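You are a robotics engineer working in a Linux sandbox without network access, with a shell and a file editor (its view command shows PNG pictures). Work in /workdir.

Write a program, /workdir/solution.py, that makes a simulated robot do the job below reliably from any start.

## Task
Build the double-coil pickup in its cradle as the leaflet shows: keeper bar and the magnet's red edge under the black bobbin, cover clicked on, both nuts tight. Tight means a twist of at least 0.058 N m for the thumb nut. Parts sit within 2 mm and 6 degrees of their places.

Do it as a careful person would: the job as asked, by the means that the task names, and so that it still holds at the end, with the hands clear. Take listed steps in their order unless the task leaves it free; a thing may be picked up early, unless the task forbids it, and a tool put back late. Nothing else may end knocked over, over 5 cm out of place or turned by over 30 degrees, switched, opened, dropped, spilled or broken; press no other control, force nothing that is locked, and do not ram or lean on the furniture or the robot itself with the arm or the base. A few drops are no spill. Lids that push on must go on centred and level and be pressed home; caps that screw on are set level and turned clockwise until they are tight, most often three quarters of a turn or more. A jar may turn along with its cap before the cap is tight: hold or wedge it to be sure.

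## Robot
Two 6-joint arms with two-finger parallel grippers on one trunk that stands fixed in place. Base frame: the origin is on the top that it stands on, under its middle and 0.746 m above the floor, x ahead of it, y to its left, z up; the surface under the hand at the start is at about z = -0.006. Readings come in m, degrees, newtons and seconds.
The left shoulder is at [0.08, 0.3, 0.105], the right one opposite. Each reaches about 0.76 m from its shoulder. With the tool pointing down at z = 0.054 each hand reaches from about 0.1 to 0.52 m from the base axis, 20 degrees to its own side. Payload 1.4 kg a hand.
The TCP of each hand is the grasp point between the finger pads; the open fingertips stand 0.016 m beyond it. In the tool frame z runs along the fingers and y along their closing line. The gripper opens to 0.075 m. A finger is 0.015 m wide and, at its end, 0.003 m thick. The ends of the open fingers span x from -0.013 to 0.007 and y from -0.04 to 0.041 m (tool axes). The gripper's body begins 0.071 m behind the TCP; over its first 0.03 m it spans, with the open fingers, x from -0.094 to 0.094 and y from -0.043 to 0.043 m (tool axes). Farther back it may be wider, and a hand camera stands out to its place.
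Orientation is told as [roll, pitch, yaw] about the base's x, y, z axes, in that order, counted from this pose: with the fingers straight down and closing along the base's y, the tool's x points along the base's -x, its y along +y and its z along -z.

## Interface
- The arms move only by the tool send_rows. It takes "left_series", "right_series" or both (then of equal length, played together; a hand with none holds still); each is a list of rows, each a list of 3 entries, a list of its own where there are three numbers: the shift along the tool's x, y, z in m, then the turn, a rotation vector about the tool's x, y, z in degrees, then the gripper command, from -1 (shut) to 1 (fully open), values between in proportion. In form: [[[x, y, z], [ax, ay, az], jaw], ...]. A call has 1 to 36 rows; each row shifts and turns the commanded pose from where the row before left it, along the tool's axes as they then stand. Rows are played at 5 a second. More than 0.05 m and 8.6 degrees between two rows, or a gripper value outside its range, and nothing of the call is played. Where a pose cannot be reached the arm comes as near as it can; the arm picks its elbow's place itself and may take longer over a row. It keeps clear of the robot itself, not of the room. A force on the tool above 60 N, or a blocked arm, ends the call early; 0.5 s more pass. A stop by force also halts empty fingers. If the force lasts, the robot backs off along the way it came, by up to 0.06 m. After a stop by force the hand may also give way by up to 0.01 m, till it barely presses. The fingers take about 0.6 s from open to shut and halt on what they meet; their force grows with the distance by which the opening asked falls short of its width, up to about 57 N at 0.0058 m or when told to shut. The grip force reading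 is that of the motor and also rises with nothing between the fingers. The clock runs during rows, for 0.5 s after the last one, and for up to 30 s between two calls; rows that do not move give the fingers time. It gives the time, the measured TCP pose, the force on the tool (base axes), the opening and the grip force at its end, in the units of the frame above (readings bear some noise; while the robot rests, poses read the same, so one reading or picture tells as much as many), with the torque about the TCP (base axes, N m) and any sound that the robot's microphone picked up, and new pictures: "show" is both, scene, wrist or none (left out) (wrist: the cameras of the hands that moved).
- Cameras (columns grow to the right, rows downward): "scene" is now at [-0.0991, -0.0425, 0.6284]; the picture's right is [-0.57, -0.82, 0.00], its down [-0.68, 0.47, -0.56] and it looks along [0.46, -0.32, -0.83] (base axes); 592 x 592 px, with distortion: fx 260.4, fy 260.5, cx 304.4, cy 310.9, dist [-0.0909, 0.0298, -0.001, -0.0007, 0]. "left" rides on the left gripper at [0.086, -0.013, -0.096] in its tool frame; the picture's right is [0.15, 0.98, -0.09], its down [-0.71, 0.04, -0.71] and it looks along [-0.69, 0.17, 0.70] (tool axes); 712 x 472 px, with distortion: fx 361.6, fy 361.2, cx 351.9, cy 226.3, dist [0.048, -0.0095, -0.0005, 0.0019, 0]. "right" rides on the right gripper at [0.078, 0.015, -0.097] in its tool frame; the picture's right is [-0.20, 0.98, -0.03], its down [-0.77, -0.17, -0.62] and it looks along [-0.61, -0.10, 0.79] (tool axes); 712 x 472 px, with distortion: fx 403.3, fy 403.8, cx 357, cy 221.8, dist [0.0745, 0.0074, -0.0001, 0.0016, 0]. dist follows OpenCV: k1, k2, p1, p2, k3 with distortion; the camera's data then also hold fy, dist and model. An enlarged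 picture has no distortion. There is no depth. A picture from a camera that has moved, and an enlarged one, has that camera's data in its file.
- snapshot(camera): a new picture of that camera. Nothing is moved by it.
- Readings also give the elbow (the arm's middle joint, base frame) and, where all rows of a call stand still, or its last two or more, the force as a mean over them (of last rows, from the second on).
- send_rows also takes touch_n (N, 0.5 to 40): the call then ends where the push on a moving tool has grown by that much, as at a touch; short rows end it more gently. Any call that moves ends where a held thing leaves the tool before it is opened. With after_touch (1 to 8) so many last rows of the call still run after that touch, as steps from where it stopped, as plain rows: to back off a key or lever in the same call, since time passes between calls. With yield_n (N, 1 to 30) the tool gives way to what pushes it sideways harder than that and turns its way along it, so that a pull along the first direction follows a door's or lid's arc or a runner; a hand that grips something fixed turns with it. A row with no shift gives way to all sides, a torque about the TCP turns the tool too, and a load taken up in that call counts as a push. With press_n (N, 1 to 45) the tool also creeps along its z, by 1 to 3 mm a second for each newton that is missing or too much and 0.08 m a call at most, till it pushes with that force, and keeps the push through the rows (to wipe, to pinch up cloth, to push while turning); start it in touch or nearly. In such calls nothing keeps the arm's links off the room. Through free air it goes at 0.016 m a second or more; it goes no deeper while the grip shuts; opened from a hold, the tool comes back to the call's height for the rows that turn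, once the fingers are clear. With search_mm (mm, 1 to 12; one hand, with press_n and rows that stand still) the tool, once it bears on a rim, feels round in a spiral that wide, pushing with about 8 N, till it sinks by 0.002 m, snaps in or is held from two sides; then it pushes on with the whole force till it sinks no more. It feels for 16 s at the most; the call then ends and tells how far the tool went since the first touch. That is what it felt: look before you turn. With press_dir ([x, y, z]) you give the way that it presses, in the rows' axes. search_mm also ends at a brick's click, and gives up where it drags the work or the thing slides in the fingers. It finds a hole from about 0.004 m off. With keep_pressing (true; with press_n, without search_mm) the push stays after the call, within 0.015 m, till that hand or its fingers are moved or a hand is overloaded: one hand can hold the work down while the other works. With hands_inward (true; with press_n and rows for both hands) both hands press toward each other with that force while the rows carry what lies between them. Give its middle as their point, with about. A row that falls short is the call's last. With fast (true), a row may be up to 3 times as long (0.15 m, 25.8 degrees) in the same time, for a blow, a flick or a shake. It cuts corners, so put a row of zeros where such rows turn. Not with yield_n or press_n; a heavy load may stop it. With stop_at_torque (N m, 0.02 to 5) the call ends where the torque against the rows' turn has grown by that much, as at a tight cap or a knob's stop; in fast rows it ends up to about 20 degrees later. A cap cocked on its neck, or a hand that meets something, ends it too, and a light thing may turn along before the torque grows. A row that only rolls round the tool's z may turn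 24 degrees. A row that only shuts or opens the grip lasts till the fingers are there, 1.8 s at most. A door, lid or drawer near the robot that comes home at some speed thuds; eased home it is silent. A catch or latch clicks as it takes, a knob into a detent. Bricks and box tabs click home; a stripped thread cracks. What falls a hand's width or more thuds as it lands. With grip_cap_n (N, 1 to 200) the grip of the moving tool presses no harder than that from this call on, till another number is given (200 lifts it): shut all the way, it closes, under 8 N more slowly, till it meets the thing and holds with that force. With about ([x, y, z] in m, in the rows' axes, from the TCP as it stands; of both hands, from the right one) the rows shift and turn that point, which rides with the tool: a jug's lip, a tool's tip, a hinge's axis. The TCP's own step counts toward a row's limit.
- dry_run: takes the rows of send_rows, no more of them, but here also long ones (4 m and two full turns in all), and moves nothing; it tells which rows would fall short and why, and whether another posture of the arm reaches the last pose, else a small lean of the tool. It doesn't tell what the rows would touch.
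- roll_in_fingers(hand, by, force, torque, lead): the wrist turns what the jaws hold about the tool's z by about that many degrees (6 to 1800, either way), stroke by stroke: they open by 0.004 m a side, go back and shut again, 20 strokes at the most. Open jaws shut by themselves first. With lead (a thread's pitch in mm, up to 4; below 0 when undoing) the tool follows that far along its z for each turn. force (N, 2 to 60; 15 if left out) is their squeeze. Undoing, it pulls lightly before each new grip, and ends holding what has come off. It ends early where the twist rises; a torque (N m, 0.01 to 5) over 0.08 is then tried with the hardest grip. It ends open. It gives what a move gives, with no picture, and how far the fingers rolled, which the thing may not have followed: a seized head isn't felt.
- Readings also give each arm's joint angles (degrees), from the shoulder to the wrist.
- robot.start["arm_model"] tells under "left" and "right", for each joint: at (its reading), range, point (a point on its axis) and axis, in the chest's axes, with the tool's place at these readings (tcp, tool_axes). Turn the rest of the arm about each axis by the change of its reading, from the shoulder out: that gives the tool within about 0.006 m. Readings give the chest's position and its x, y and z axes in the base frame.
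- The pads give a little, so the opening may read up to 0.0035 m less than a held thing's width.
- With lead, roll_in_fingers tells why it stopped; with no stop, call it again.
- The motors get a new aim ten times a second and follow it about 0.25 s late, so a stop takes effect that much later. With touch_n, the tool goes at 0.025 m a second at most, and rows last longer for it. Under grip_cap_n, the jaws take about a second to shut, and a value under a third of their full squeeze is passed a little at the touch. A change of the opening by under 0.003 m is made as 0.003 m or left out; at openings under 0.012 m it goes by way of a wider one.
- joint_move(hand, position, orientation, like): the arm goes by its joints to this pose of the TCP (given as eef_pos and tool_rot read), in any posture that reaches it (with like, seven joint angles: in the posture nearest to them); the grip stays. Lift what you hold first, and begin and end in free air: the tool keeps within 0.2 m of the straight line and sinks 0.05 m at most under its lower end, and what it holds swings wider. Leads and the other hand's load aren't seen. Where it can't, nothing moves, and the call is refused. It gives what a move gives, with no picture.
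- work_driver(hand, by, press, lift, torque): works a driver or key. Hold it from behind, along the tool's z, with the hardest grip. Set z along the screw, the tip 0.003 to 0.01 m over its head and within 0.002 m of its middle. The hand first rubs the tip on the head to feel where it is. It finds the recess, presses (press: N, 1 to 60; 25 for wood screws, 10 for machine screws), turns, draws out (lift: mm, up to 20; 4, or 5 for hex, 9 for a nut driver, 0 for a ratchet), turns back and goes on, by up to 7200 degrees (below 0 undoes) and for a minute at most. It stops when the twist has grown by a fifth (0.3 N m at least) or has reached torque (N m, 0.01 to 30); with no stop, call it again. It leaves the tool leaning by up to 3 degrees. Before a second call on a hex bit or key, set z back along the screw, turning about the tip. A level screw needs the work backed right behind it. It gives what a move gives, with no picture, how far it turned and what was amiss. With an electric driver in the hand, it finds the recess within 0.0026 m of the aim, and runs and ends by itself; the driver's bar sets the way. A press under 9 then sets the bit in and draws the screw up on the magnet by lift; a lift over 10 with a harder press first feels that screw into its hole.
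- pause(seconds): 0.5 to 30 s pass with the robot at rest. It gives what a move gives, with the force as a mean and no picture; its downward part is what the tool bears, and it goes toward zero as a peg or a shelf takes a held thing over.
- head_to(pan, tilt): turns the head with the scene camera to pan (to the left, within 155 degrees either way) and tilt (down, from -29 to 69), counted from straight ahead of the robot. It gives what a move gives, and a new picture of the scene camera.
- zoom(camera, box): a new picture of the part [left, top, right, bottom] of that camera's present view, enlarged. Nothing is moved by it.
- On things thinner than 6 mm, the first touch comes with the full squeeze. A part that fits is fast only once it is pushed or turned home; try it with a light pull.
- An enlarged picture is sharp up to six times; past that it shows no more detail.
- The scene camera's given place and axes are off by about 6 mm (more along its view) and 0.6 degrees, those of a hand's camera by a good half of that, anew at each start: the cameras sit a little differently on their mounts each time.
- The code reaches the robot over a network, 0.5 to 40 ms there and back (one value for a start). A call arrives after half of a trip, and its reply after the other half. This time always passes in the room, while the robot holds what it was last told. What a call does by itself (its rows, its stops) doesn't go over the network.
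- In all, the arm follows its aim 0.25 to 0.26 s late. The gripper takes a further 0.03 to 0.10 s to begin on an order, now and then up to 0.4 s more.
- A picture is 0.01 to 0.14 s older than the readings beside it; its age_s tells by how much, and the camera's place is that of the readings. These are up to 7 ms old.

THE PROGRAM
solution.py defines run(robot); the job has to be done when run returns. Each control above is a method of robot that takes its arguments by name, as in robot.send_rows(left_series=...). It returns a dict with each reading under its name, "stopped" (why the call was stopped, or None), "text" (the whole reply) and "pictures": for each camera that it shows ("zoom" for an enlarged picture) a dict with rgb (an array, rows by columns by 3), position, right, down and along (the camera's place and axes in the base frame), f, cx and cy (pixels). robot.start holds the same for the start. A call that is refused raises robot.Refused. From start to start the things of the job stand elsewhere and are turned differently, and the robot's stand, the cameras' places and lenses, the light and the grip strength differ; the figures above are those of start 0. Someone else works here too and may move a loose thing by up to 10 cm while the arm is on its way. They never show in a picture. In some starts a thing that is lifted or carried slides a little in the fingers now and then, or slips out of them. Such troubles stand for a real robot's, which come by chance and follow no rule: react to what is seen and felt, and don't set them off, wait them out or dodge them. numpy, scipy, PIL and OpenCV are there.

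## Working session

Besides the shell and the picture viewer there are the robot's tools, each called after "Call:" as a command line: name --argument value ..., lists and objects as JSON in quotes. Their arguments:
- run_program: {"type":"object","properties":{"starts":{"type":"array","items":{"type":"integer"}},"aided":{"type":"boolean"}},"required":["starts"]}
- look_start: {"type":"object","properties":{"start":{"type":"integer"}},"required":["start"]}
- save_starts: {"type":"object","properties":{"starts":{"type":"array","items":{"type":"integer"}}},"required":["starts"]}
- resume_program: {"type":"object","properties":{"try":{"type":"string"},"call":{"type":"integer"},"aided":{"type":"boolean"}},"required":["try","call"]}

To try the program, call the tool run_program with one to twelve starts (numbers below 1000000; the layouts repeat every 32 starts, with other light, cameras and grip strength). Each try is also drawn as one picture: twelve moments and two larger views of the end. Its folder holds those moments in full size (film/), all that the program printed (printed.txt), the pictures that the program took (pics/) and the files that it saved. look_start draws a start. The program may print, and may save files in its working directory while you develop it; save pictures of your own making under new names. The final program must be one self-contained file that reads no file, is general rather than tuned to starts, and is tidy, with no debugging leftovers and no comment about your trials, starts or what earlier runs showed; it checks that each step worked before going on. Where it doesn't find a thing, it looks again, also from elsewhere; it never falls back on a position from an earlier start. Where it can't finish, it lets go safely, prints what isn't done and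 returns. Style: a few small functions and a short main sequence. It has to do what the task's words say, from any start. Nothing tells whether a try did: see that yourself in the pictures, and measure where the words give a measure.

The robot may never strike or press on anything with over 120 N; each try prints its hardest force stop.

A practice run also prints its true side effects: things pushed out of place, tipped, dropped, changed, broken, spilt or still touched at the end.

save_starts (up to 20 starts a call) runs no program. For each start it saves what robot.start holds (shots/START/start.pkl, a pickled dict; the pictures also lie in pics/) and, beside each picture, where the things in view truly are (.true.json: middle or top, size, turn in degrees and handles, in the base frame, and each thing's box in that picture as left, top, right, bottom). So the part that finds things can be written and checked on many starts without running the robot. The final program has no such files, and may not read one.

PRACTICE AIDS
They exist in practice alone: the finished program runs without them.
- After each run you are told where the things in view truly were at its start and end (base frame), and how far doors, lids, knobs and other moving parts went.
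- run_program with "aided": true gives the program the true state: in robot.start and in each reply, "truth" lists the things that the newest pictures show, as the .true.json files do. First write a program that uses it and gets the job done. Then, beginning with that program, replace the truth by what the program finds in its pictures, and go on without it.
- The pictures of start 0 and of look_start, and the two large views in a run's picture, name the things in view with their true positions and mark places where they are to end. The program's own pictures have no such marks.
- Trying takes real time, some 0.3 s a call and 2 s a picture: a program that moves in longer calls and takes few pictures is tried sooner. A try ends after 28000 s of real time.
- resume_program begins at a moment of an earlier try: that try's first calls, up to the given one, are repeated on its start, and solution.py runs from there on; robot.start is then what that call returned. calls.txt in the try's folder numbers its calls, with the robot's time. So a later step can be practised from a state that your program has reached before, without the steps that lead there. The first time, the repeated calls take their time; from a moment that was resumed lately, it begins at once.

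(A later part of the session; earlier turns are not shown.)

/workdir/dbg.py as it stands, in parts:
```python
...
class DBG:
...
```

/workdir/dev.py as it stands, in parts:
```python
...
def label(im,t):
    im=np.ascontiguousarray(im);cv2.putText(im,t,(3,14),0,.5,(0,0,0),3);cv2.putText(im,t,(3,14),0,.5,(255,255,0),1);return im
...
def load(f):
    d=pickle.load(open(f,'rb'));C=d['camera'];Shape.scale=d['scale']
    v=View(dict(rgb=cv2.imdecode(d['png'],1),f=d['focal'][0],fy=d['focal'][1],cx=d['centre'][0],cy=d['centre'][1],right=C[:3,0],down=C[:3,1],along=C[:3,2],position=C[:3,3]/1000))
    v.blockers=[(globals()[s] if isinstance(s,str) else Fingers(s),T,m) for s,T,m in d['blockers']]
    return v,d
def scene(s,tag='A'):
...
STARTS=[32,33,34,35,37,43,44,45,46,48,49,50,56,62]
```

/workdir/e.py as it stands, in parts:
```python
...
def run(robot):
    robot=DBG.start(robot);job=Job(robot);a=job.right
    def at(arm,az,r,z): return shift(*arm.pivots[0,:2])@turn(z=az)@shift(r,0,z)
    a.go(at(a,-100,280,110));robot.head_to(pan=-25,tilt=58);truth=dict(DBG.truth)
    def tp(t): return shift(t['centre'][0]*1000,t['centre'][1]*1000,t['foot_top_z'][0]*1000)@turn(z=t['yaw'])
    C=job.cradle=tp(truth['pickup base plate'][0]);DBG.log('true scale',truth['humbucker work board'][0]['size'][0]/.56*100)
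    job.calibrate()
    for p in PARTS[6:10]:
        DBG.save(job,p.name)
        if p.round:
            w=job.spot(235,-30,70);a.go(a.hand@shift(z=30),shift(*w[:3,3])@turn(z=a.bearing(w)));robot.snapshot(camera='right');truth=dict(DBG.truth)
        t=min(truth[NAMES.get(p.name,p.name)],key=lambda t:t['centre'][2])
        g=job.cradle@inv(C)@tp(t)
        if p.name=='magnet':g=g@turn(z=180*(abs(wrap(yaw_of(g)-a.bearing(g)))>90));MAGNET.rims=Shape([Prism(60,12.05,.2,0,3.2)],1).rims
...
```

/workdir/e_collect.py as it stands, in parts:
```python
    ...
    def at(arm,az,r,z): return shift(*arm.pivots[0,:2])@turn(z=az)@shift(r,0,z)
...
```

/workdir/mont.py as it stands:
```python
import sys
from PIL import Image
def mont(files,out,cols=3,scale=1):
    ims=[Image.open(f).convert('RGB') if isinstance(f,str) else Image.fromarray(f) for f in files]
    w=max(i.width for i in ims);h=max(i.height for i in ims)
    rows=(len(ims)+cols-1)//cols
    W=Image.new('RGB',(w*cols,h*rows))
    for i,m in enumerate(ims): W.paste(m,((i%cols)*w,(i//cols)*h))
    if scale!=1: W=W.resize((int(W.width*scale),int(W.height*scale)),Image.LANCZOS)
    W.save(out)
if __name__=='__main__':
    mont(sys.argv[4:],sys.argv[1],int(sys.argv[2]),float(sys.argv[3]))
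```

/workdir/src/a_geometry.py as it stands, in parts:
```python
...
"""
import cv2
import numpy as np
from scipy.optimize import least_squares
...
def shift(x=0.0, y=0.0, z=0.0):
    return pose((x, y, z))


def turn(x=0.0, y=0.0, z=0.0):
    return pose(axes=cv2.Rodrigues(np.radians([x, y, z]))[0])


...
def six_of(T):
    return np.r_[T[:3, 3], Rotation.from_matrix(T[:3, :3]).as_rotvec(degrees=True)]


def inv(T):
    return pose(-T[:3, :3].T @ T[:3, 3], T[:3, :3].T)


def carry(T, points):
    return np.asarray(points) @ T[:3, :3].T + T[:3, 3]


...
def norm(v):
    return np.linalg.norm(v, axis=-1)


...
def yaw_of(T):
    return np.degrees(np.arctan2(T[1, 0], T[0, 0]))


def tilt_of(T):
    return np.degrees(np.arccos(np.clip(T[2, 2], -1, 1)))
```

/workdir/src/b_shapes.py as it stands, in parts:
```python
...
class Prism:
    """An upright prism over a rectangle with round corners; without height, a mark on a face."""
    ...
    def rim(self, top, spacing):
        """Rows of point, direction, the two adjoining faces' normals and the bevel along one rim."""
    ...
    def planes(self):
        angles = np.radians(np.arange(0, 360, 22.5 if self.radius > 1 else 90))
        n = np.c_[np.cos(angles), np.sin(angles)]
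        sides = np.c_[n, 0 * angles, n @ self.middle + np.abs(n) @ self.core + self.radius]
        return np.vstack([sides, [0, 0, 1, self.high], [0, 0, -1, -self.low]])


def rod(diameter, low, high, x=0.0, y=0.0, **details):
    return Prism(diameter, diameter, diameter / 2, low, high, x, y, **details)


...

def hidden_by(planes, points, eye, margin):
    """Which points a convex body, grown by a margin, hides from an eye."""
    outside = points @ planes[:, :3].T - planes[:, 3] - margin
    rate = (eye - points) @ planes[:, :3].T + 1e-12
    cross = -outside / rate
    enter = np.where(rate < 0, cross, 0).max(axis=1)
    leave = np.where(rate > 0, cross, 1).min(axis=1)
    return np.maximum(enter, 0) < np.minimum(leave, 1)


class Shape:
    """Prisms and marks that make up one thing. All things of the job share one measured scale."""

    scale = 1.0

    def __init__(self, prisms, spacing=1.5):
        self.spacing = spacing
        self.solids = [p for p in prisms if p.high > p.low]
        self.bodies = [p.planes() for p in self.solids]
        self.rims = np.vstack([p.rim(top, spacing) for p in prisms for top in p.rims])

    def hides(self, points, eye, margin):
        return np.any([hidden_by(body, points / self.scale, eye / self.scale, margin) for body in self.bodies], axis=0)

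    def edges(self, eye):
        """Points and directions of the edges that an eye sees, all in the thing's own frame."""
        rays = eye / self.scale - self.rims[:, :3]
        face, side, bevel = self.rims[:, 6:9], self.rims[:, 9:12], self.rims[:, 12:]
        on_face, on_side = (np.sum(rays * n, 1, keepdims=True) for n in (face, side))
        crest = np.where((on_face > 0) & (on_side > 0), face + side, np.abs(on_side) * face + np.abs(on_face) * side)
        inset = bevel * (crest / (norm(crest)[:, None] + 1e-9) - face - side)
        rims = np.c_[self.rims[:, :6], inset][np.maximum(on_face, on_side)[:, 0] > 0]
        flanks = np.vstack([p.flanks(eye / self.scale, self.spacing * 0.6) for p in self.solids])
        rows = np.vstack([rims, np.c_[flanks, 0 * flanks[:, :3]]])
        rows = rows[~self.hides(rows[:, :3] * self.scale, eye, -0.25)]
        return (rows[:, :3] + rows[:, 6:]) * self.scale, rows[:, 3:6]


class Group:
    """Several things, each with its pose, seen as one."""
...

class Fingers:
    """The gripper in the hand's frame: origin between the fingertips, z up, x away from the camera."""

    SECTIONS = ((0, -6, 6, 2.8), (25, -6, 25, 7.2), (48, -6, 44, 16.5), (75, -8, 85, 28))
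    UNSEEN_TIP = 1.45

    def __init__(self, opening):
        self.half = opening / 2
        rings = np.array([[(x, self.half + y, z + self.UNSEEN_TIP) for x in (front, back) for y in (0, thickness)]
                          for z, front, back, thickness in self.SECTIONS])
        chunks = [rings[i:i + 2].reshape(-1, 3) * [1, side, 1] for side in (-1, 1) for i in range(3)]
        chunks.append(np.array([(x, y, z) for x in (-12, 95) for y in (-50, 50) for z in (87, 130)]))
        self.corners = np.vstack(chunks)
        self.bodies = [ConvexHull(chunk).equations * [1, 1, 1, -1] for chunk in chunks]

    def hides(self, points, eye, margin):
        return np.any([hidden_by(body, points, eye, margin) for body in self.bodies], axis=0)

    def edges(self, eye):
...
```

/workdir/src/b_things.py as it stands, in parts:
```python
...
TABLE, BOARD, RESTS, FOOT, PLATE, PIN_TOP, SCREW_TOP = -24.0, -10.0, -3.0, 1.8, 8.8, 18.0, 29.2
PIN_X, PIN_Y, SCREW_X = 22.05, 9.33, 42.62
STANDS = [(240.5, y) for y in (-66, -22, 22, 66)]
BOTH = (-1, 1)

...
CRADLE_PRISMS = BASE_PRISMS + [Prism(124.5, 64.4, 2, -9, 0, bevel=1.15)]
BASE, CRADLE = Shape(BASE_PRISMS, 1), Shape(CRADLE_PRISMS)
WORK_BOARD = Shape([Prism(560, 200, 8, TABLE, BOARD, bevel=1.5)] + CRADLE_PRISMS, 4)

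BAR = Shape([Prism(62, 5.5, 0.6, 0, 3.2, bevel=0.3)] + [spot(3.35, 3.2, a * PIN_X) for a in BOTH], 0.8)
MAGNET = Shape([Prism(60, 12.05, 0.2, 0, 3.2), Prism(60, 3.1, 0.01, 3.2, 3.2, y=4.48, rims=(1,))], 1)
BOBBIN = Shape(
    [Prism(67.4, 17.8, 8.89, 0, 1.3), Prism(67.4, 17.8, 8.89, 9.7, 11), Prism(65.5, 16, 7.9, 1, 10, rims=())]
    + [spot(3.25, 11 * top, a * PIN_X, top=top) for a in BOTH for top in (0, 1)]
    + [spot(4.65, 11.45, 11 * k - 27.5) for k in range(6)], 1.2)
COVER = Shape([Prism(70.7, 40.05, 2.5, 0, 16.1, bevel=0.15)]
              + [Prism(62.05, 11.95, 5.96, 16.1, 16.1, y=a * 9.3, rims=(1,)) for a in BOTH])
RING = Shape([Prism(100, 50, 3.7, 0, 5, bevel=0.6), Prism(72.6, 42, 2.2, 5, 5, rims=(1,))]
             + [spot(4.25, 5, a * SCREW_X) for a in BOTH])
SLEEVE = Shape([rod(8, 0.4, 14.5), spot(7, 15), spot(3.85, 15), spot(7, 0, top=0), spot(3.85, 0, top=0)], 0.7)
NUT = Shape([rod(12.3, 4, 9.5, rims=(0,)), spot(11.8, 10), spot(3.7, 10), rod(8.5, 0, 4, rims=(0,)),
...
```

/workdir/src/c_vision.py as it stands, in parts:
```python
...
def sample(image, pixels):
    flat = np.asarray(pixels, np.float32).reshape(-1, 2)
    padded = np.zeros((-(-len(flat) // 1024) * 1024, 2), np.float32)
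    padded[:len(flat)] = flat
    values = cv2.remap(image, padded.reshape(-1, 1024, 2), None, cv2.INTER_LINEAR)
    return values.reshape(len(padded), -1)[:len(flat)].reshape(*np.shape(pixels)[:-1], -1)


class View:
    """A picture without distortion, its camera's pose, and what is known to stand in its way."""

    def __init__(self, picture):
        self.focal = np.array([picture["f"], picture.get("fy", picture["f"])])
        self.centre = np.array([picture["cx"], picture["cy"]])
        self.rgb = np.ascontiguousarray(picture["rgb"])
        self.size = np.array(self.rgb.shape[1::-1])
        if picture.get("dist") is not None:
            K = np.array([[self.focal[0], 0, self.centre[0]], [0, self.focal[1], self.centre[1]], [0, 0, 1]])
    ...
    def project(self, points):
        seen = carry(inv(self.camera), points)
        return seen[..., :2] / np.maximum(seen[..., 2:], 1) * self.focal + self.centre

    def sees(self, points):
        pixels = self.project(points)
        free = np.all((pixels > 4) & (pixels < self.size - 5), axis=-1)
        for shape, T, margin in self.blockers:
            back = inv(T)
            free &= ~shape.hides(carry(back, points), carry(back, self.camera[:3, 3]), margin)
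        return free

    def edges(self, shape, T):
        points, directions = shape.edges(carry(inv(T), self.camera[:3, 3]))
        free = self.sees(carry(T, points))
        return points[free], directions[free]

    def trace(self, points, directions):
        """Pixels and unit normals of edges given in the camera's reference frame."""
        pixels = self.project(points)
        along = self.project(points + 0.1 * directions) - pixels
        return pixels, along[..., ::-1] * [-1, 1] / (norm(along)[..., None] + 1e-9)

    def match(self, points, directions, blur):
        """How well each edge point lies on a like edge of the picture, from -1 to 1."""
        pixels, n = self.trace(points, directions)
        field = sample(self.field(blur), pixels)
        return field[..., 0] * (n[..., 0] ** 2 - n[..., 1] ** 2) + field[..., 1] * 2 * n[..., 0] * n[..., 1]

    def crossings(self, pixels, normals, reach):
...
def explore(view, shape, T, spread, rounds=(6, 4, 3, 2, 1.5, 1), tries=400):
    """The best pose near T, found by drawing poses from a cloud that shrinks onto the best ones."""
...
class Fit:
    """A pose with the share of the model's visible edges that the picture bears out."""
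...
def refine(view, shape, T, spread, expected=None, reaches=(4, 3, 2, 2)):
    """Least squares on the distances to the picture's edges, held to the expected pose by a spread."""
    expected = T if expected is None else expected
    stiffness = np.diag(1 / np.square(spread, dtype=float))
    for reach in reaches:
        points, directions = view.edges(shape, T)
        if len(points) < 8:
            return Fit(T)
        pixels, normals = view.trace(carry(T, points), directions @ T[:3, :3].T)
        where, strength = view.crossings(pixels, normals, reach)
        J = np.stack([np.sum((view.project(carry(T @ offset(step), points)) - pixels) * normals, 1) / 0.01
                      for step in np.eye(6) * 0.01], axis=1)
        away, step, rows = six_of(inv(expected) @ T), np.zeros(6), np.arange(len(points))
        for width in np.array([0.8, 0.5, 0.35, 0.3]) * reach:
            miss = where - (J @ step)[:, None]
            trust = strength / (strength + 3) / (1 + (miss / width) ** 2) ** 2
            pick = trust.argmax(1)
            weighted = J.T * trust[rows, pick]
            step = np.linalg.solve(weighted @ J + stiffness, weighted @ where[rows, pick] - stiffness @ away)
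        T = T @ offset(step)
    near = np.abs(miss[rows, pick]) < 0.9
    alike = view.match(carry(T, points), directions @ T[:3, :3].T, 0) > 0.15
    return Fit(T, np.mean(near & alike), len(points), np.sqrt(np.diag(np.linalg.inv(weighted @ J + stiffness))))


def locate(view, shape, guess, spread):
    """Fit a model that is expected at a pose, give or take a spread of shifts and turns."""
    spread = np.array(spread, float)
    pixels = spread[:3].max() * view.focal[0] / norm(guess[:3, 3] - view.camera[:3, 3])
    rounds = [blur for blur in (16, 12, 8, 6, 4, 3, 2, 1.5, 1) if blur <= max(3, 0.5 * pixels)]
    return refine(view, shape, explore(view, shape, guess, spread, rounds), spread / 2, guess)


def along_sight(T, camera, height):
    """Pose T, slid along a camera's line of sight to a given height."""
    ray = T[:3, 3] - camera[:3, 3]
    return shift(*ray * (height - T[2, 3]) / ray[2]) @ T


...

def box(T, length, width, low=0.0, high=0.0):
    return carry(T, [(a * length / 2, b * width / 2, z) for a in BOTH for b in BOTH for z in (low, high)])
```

View /workdir/tmp/a.png

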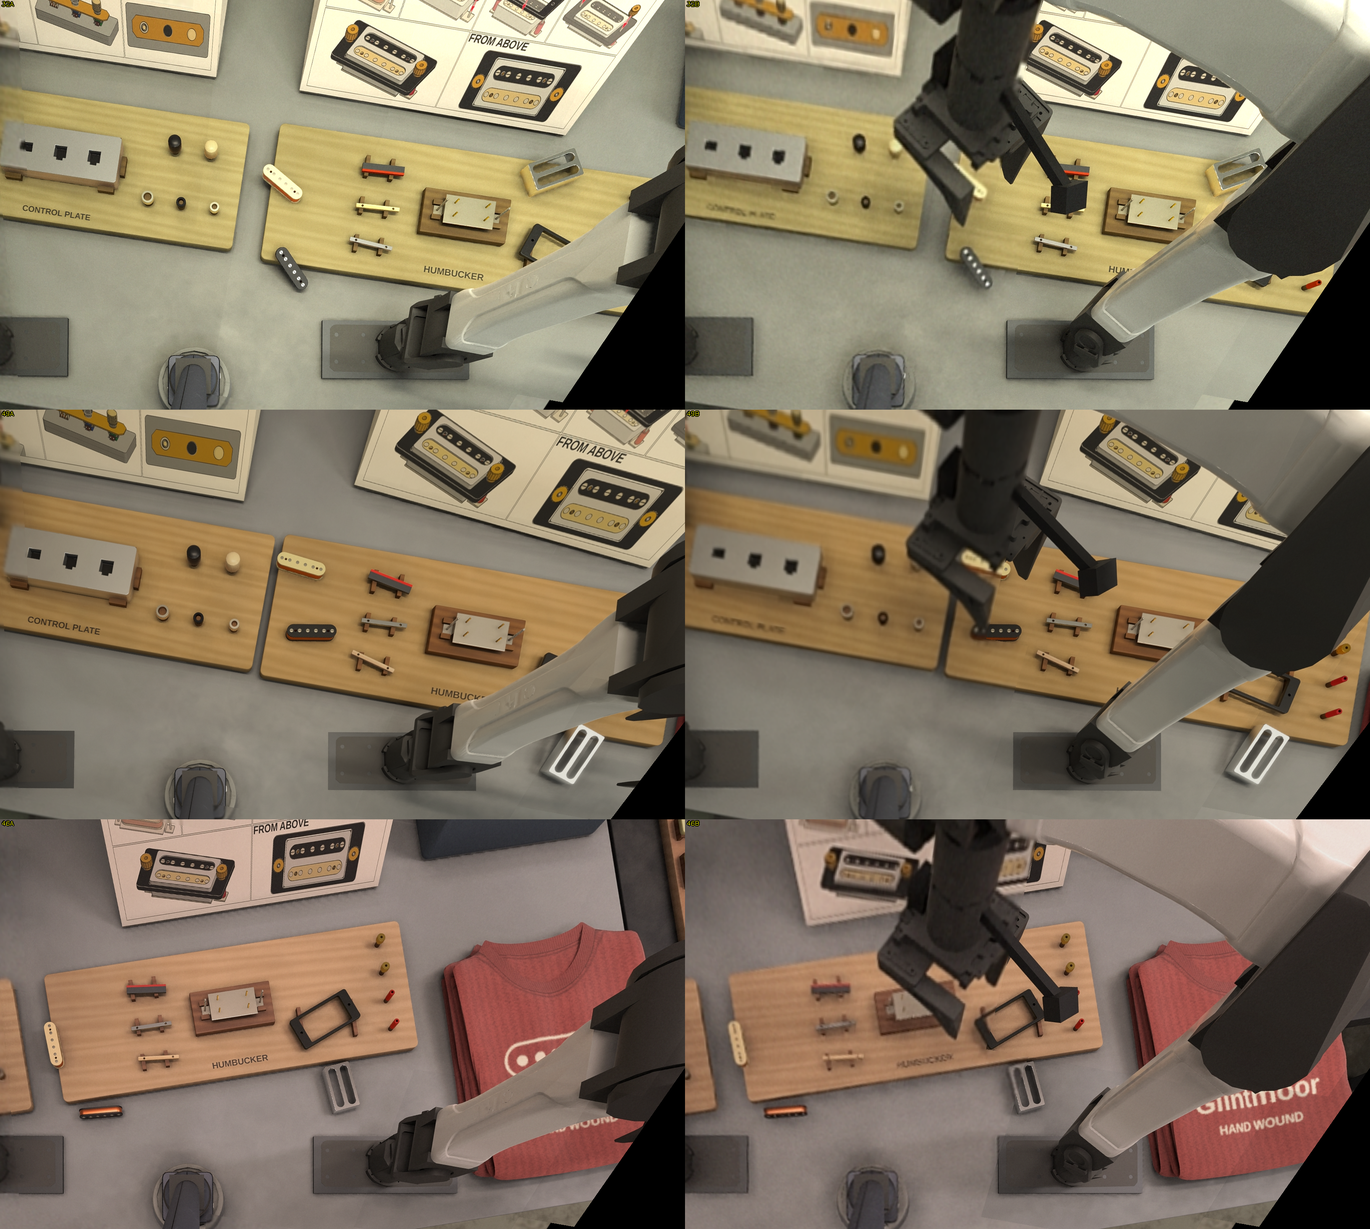

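```bash
cd /workdir && cat >> src/e_search.py <<'E'
def scan(view, shape, attitudes, height, count):
    """The likeliest poses of a thing anywhere in an overhead view, by correlating its edges."""
    cell, eye = 3, view.camera[:3, 3]
    field = np.ascontiguousarray(view.field(2)[::cell, ::cell])
    side, reach = int(view.focal[0] / cell / 3.2), int(0.7 * norm(shape.rims[:, :3]).max() + 8)
    field = np.pad(field, [(reach, reach + side)] * 2 + [(0, 0)])
    peaks = []
    for corner in np.ndindex(*-(-view.size // (cell * side))):
        column, row = np.array(corner) * side
        patch = field[row:row + side + 2 * reach, column:column + side + 2 * reach]
        middle = (np.array([column, row]) + side / 2) * cell
        scores = []
        for attitude in attitudes:
            T = shift(*view.ground(middle, height)) @ attitude
            points, directions = shape.edges(carry(inv(T), eye))
            pixels, n = view.trace(carry(T, points), directions @ T[:3, :3].T)
            u, v = np.clip(np.rint((pixels - middle) / cell).astype(int) + reach, 0, 2 * reach).T
            template = np.zeros((2 * reach + 1, 2 * reach + 1, 2), np.float32)
            np.add.at(template, (v, u), doubled(n) * telling(directions)[:, None])
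            scores.append(cv2.matchTemplate(patch, template, cv2.TM_CCORR))
        best, which = np.max(scores, axis=0), np.argmax(scores, axis=0)
        for v, u in np.argwhere((best == cv2.dilate(best, np.ones((5, 5)))) & (best > 0.1)):
            place = view.ground(np.array([column + u, row + v]) * cell, height)
            peaks.append((best[v, u], shift(*place) @ attitudes[which[v, u]]))
    peaks.sort(key=lambda peak: -peak[0])
    DBG.peaks = peaks  #D
    return [T for _, T in peaks if view.sees(T[None, :3, 3])[0]][:count]


E
python3 - <<'E'
import re
f='/workdir/src/c_vision.py';s=open(f).read()
s=s.replace('''class View:
    """A picture without''','''def doubled(normals):
    """Unit vectors at twice the angle, which are the same for opposite normals."""
    x, y = normals[..., 0], normals[..., 1]
    return np.stack([x * x - y * y, 2 * x * y], axis=-1)


def telling(directions):
    """Weights of a thing's edge points: ends, corners and holes tell more than its long edges."""
    weights = np.where(np.abs(directions[:, 0]) > 0.99, 1.0, 2.0)
    return weights / weights.sum()


class View:
    """A picture without''')
s=s.replace('''    def sees(self, points):''','''    def ground(self, pixel, height):
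        ray = self.camera[:3, :3] @ np.r_[(pixel - self.centre) / self.focal, 1]
        return self.camera[:3, 3] + ray * (height - self.camera[2, 3]) / ray[2]

    def sees(self, points):''')
s=s.replace('''        pixels, n = self.trace(points, directions)
        field = sample(self.field(blur), pixels)
        return field[..., 0] * (n[..., 0] ** 2 - n[..., 1] ** 2) + field[..., 1] * 2 * n[..., 0] * n[..., 1]
''','''        pixels, normals = self.trace(points, directions)
        return np.einsum("...k,...k", sample(self.field(blur), pixels), doubled(normals))
''')
s=s.replace("Fit(T, np.mean(near & alike),","Fit(T, telling(directions) @ (near & alike),")
open(f,'w').write(s)
E
cat > t1.py <<'E'
from dev import *
ims=[];out={}
for s in STARTS:
    v,T=scene(s);Shape.scale=1;t=time.time()
    c=scan(v,CRADLE,[turn(z=y) for y in range(-135,-44,5)],18,4);t1=time.time()-t
    fits=[locate(v,CRADLE,g,[3,3,3,.3,.3,3]) for g in c]
    f=max(fits,key=lambda f:f.share)
    best=None
    for k in np.arange(.92,1.1,.02):
        Shape.scale=k;g=locate(v,WORK_BOARD,f.T,[2,2,4,.4,.4,.5])
        if best is None or g.share>best[0].share:best=g,k
    g,k=best;Shape.scale=k;g=refine(v,WORK_BOARD,g.T,[20,20,20,.5,.5,1])
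    b=T['pickup base plate'][0];tz=b['foot_top_z'][0]*1000
    C=along_sight(g.T,v.camera,tz);Shape.scale*=norm(C[:3,3]-v.camera[:3,3])/norm(g.T[:3,3]-v.camera[:3,3])
    print(s,'%.1f %.1f'%(t1,time.time()-t),np.array([p[0] for p in DBG.peaks[:4]]),np.array([f.share for f in fits]),'%.2f'%g.share,C[:2,3]-np.array(b['centre'][:2])*1000,'%.1f %.1f'%(yaw_of(C)-b['yaw'],tilt_of(C)),'%.3f'%Shape.scale,'%.3f'%(T['humbucker work board'][0]['size'][0]/.56) if 'humbucker work board' in T else '')
    out[s]=(C,Shape.scale)
    if s in(43,46):
        X,Y=np.meshgrid(np.arange(-180,280,1/3),np.arange(100,-100,-1/3))
        im=sample(v.rgb,v.project(carry(C,np.dstack([X,Y,0*X+RESTS])*Shape.scale)))
        for x in range(-180,280,20):cv2.line(im,((x+180)*3,0),((x+180)*3,600),(0,0,255),1);cv2.putText(im,str(x),((x+180)*3+2,12),0,.4,(0,0,0))
        for y in range(-100,100,20):cv2.line(im,(0,(100-y)*3),(1400,(100-y)*3),(0,0,255),1);cv2.putText(im,str(y),(2,(100-y)*3-2),0,.4,(0,0,0))
        ims.append(im)
mont(ims,'tmp/a.png',1);pickle.dump(out,open('tmp/cradles.pkl','wb'))
E
python3 t1.py
```

```text
32 2.0 2.6 [0.51 0.26 0.25 0.25] [0.88 0.18 0.34 0.29] 0.61 [-10.62  -1.13] -0.5 0.2 1.008 1.014
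33 2.1 2.8 [0.47 0.25 0.24 0.23] [0.71 0.25 0.27 0.27] 0.73 [ 3.33 -2.18] -0.8 0.5 0.969 Traceback (most recent call last):
  File "/workdir/t1.py", line 13, in <module>
    b=T['pickup base plate'][0];tz=b['foot_top_z'][0]*1000
      ~^^^^^^^^^^^^^^^^^^^^^
KeyError: 'pickup base plate'
```

View /workdir/tmp/a.png

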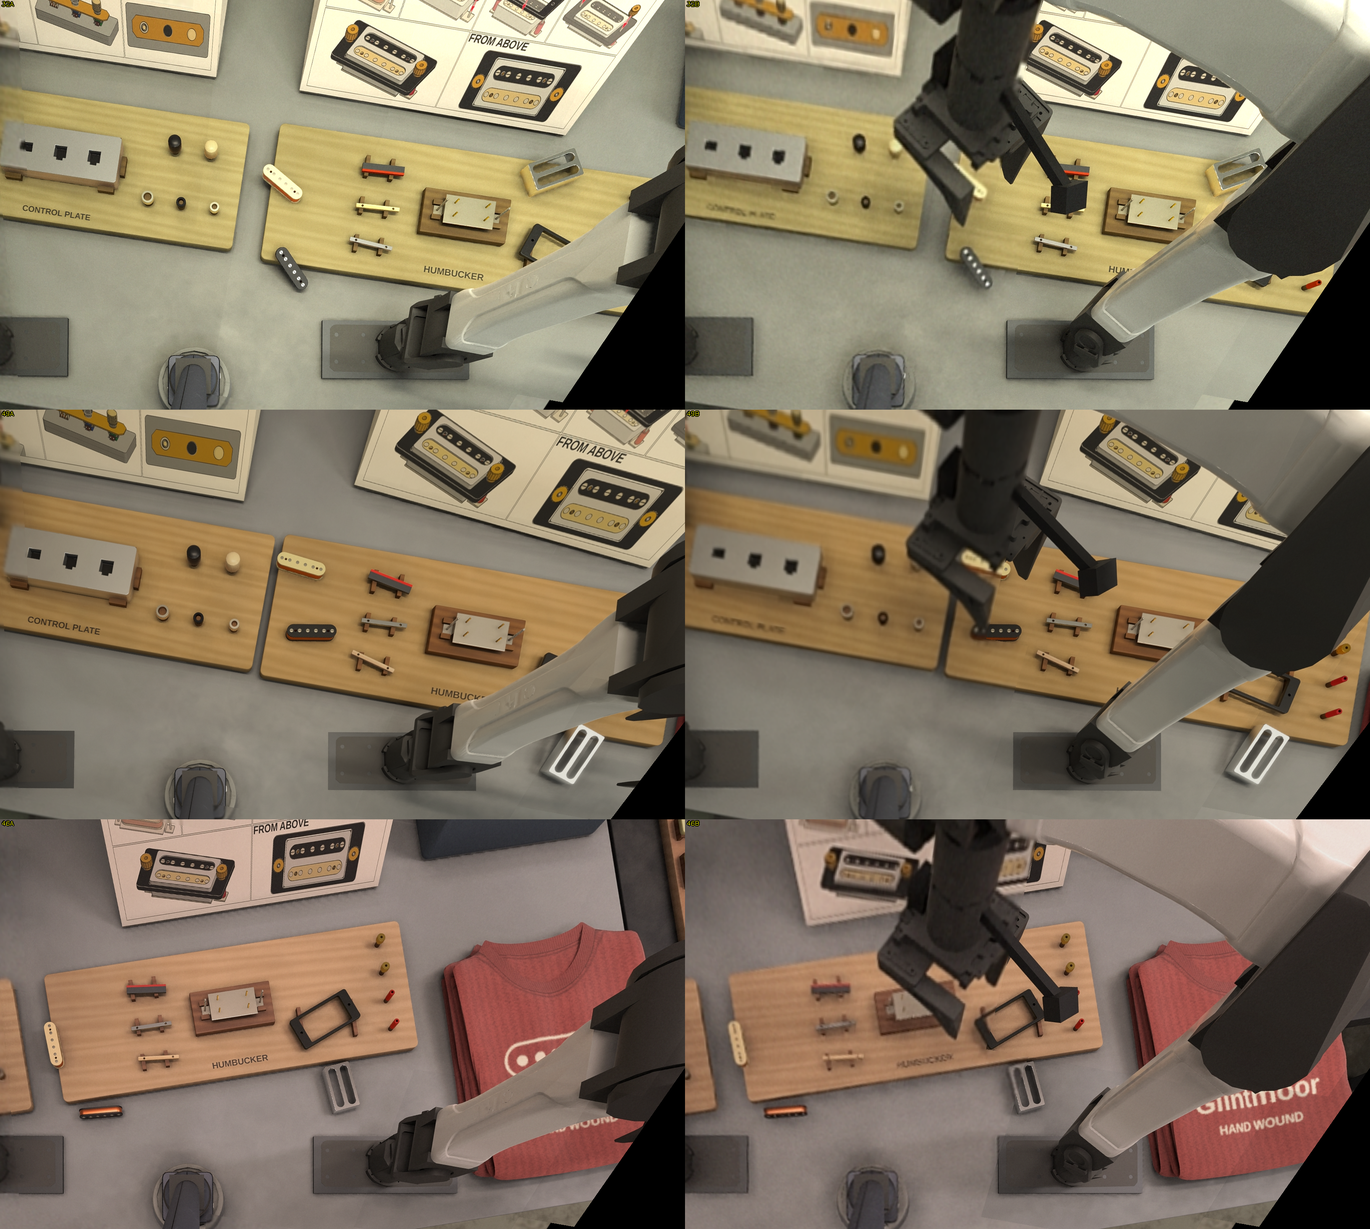

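```bash
cd /workdir && rm tmp/a.png; sed -i "s/b=T\['pickup base plate'\]\[0\];tz=b\['foot_top_z'\]\[0\]\*1000/b=T.get('pickup base plate',[dict(centre=[0,0],yaw=0)])[0];tz=T['maple spacer'][0]['centre'][2]*1000+1.4/" t1.py && python3 t1.py
```

```text
32 2.3 3.2 [0.51 0.26 0.25 0.25] [0.88 0.18 0.34 0.29] 0.61 [-10.29  -1.5 ] -0.5 0.2 1.009 1.014
33 2.4 3.4 [0.47 0.25 0.24 0.23] [0.71 0.25 0.27 0.27] 0.73 [ 3.13 -1.95] -0.8 0.5 0.969 
34 2.7 3.6 [0.46 0.26 0.25 0.22] [0.57 0.2  0.3  0.14] 0.81 [ 348.4  -315.61] -80.4 0.6 0.974 
35 2.5 3.4 [0.42 0.28 0.25 0.24] [0.42 0.27 0.31 0.16] 0.78 [-0.85  2.8 ] 0.5 0.4 0.961 0.970
37 2.5 3.5 [0.51 0.28 0.27 0.26] [0.89 0.32 0.3  0.29] 0.69 [-0.49 -3.94] -0.2 0.4 1.019 
43 2.3 3.1 [0.48 0.24 0.24 0.23] [0.75 0.16 0.25 0.3 ] 0.80 [ 5.85 -2.01] -0.3 0.7 0.982 0.986
44 2.1 2.9 [0.51 0.24 0.24 0.23] [0.84 0.23 0.24 0.29] 0.67 [ 304.11 -335.76] -86.6 0.4 0.987 
45 2.0 2.8 [0.51 0.26 0.24 0.24] [0.92 0.28 0.32 0.33] 0.74 [-0.51  8.89] 0.4 0.2 0.984 
46 2.1 2.8 [0.32 0.23 0.23 0.23] [0.31 0.22 0.24 0.23] 0.77 [-6.55 10.57] 0.1 0.6 0.943 0.959
48 2.1 2.9 [0.3  0.26 0.26 0.25] [0.32 0.24 0.24 0.34] 0.72 [-1.95  6.91] 0.2 0.5 1.067 1.075
49 2.0 2.7 [0.35 0.24 0.23 0.22] [0.37 0.26 0.34 0.17] 0.64 [-13.1   -9.26] -0.4 0.6 1.053 1.055
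50 2.1 2.8 [0.41 0.27 0.26 0.25] [0.81 0.26 0.24 0.27] 0.75 [3.92 9.  ] 0.1 0.7 1.043 1.070
56 2.1 2.9 [0.32 0.23 0.22 0.22] [0.35 0.25 0.23 0.21] 0.82 [-11.8   -3.44] -0.0 0.7 0.918 0.948
62 2.1 2.8 [0.34 0.27 0.25 0.25] [0.35 0.26 0.28 0.32] 0.81 [-1.31 -3.5 ] -0.5 0.5 0.940 0.945
```

View /workdir/tmp/a.png

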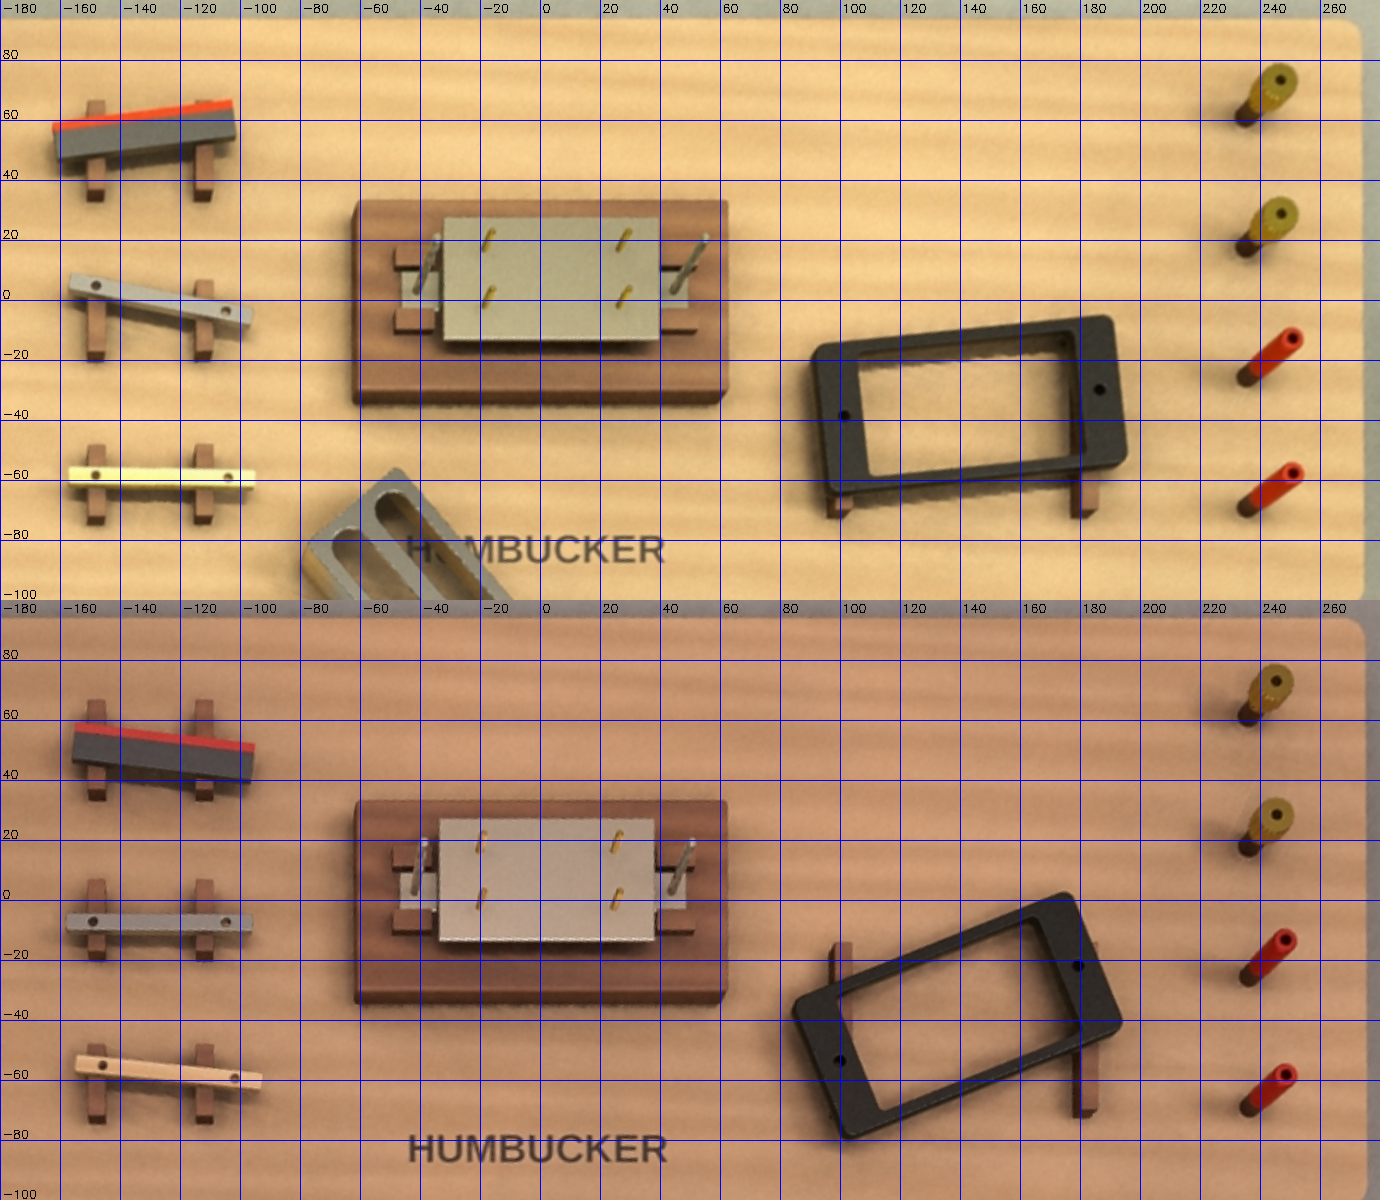

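```bash
cd /workdir && python3 - <<'E'
f='/workdir/src/b_shapes.py';s=open(f).read()
s=s.replace('''def hidden_by(planes, points, eye, margin):''','''def hull(points):
    return np.unique(ConvexHull(points).equations.round(6), axis=0) * [1, 1, 1, -1]


def hidden_by(planes, points, eye, margin):''')
s=s.replace('''class Shape:
    """Prisms and marks that make up one thing. All things of the job share one measured scale."""

    scale = 1.0

    def __init__(self, prisms, spacing=1.5):
        self.spacing = spacing
        self.solids = [p for p in prisms if p.high > p.low]
        self.bodies = [p.planes() for p in self.solids]
        self.rims = np.vstack([p.rim(top, spacing) for p in prisms for top in p.rims])

    def hides(self, points, eye, margin):
        return np.any([hidden_by(body, points / self.scale, eye / self.scale, margin) for body in self.bodies], axis=0)
''','''class Solid:
    """Convex bodies, each given by its planes."""

    scale = 1.0

    def __init__(self, bodies):
        self.bodies = bodies

    def hides(self, points, eye, margin):
        return np.any([hidden_by(body, points / self.scale, eye / self.scale, margin) for body in self.bodies], axis=0)

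    def clearance(self, points):
        """About how far each point is outside; below zero, how far inside."""
        return np.min([np.max(points @ b[:, :3].T - b[:, 3] * self.scale, axis=-1) for b in self.bodies], axis=0)


class Shape(Solid):
    """Prisms and marks that make up one thing. All things of the job share one measured scale."""

    def __init__(self, prisms, spacing=1.5):
        self.spacing = spacing
        self.solids = [p for p in prisms if p.high > p.low]
        self.rims = np.vstack([p.rim(top, spacing) for p in prisms for top in p.rims])
        super().__init__([p.planes() for p in self.solids])

    def resized(self, scale):
        other = copy.copy(self)
        other.scale = scale
        return other

    def points(self, T):
        return carry(T, self.rims[::2, :3] * self.scale)
''')
s=s.replace('''    def edges(self, eye):
        rows = []
        for shape, T in self.members:''','''    def clearance(self, points):
        return np.min([shape.clearance(carry(inv(T), points)) for shape, T in self.members], axis=0)

    def edges(self, eye):
        rows = []
        for shape, T in self.members:''')
s=s.replace("class Fingers:","class Fingers(Solid):")
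s=s.replace('''        self.corners = np.vstack(chunks)
        self.bodies = [ConvexHull(chunk).equations * [1, 1, 1, -1] for chunk in chunks]

    def hides(self, points, eye, margin):
        return np.any([hidden_by(body, points, eye, margin) for body in self.bodies], axis=0)
''','''        super().__init__([hull(chunk) for chunk in chunks])
        ridges = np.vstack([np.linspace(a, b, 6).reshape(-1, 3) for a, b in zip(rings, rings[1:])])
        self.skin = np.vstack([ridges * [1, side, 1] for side in (-1, 1)]) - [0, 0, self.UNSEEN_TIP]
''')
s=s.replace('''    UNSEEN_TIP = 1.45
''','''    UNSEEN_TIP = 1.45
    BULK = np.array([(x, side * y, z) for side in (-1, 1) for x, y, z in
                     ((95, 45, 87), (-10, 45, 87), (-95, 25, 90), (-105, 25, 130), (115, 35, 180), (90, 35, 260))])
''')
open(f,'w').write(s)
f='/workdir/src/a_geometry.py';s=open(f).read()
s=s.replace("import cv2\n","import copy\n\nimport cv2\n")
s=s.rstrip()+'''


def box(T, length, width, low=0.0, high=0.0):
    return carry(T, [(a * length / 2, b * width / 2, z) for a in (-1, 1) for b in (-1, 1) for z in (low, high)])


'''
open(f,'w').write(s)
f='/workdir/src/c_vision.py';s=open(f).read()
s=s[:s.index("def box(")]
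open(f,'w').write(s)
f='/workdir/src/b_things.py';s=open(f).read()
s=s.replace('''WORK_BOARD = Shape([Prism(560, 200, 8, TABLE, BOARD, bevel=1.5)] + CRADLE_PRISMS, 4)
''','''WORK_BOARD = Shape([Prism(560, 200, 8, TABLE, BOARD, bevel=1.5)] + CRADLE_PRISMS
                   + [Prism(6, length, 0.3, BOARD, RESTS, x, y, rims=()) for x in (-148, -112)
                      for y, length in ((52, 30), (-5, 24), (-60, 24))]
                   + [Prism(6.5, 56, 0.3, BOARD, RESTS, x, -42, rims=()) for x in (101, 183)]
                   + [rod(7, BOARD, RESTS, 240, y, rims=()) for y in (-66, -22, 22, 66)], 4)
NEXT_BOARD = Shape([Prism(560, 200, 8, 0, 14, x=-280, bevel=1.5)], 4)
LEAFLET_CORNER = Shape([Prism(330, 200, 0.1, -1, 0, 165, 100, rims=(1,))], 3)
LEAFLET = Solid([hull([(x, y, z) for x in (-4, 455) for y, z in ((-4, 0), (100, 290), (210, 0))])])
TABLE_TOP = Solid([np.array([[0.0, 0, 1, 0]])])
ROBOT_FEET = Solid([hull(box(shift(60, y), 95, 225, -30, 18)) for y in (-300, 300)]
                   + [hull(box(shift(60, y), 90, 90, 0, 140)) for y in (-300, 300)]
                   + [hull(box(shift(), 105, 105, -30, 40)), hull(box(shift(), 60, 60, 0, 400))])
''')
s=s.replace("STANDS = [(240.5, y) for y in (-66, -22, 22, 66)]\n","")
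open(f,'w').write(s)
E
cat >> src/e_search.py <<'E'
def best_size(view, shape, guess, spread):
    """The fit of a thing whose size is known only to some percent, and its scale."""
    fits = [(locate(view, shape.resized(scale), guess, spread), scale) for scale in np.arange(0.92, 1.1, 0.02)]
    return max(fits, key=lambda pair: pair[0].share)


E
cat > t1.py <<'E'
from dev import *
ims=[];cr=pickle.load(open('tmp/cradles.pkl','rb'));out={}
for s in STARTS:
    v,T=scene(s);C,Shape.scale=cr[s];t=time.time()
    G=C@shift(z=TABLE*Shape.scale)
    f,k=best_size(v,NEXT_BOARD,G@shift(-310),[12,2,.1,.01,.01,.3])
    g=G@shift(-210,160)@turn(x=70)
    L=explore(v,Group([(LEAFLET_CORNER,turn(x=70))]),G@shift(-210,160),[55,20,.01,.01,.01,6],(12,8,6,4,4,3,2,1.5),4000)
    fl=refine(v,Group([(LEAFLET_CORNER,turn(x=70))]),L,[9,9,.01,1,.01,3])
    lt=T.get('double-coil pickup leaflet');o=T.get('control plate work board')
    if lt:lt=lt[0];e=six_of(inv(shift(lt['centre'][0]*1000,lt['centre'][1]*1000)@turn(z=lt['yaw'])@shift(-lt['size'][0]*500,-lt['size'][1]*500))@fl.T)[[0,1,5]]
    print(s,'%.1f'%(time.time()-t),'%.2f %.2f'%(f.share,k),six_of(inv(G)@f.T)[[0,1,5]],o and round(-590+o[0]['size'][0]*500),'leaf %.2f'%fl.share,six_of(inv(G)@fl.T)[[0,1,5]],lt and e)
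    im=v.rgb.copy()
    for sh,P in((NEXT_BOARD.resized(k),f.T),(LEAFLET_CORNER,fl.T@turn(x=70))):
        for p in v.project(sh.points(P)):cv2.circle(im,tuple(p.astype(int).tolist()),3,(255,0,255),-1)
    ims.append(label(im[:700],str(s)));out[s]=(G,f.T,k,fl.T)
mont(ims,'tmp/a.png',3,.3);pickle.dump(out,open('tmp/room.pkl','wb'))
E
rm tmp/a.png;python3 t1.py
```

```text
32 1.1 0.74 0.94 [-327.07   -0.75   -0.01] -328 leaf 0.67 [-254.08  159.44   -1.04] [12.59 -8.43 -0.5 ]
33 1.1 0.61 0.96 [-322.71   -1.88    0.07] -326 leaf 0.48 [-157.89  187.74   -0.12] [3.2  1.43 0.05]
34 1.1 0.68 0.92 [-306.67    8.76   -0.53] -304 leaf 0.66 [-158.58  114.59   12.72] None
35 1.1 0.78 1.00 [-312.37   -2.39   -0.01] -315 leaf 0.72 [-132.21  206.62  -10.94] None
37 1.2 0.65 1.04 [-301.97   -0.     -0.01] -300 leaf 0.50 [-114.92  137.     -1.49] None
43 1.1 0.49 0.92 [-322.3    -2.51   -0.01] None leaf 0.61 [-315.29  139.75    0.24] [ 5.38 14.24 -1.02]
44 1.1 0.73 0.98 [-317.86   -0.96   -0.01] -318 leaf 0.55 [-133.49  128.99    7.69] None
45 1.1 0.79 0.94 [-323.18    0.54    0.03] -324 leaf 0.71 [-289.67  125.16    4.  ] None
46 1.0 0.49 0.96 [-311.28   -0.29   -0.  ] None leaf 0.77 [-130.04  153.62    0.27] [-0.32 -7.97  0.41]
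48 1.1 0.79 0.94 [-321.69    0.56   -0.  ] -324 leaf 0.65 [-133.13  171.63   -4.45] None
49 1.2 0.76 1.00 [-307.61    0.59   -0.  ] -308 leaf 0.62 [-207.17  202.08   -5.91] [14.03 -9.49 -0.28]
50 1.1 0.78 1.00 [-294.79    0.33   -0.01] -302 leaf 0.48 [-284.05  132.56   -0.91] None
56 1.1 0.49 1.04 [-280.86    0.29    0.  ] None leaf 0.62 [-178.13  114.46    9.76] None
62 1.0 0.53 0.92 [-324.77   -0.92   -0.02] None leaf 0.61 [-213.68  134.67    1.6 ] [14.45  4.67 -0.94]
```

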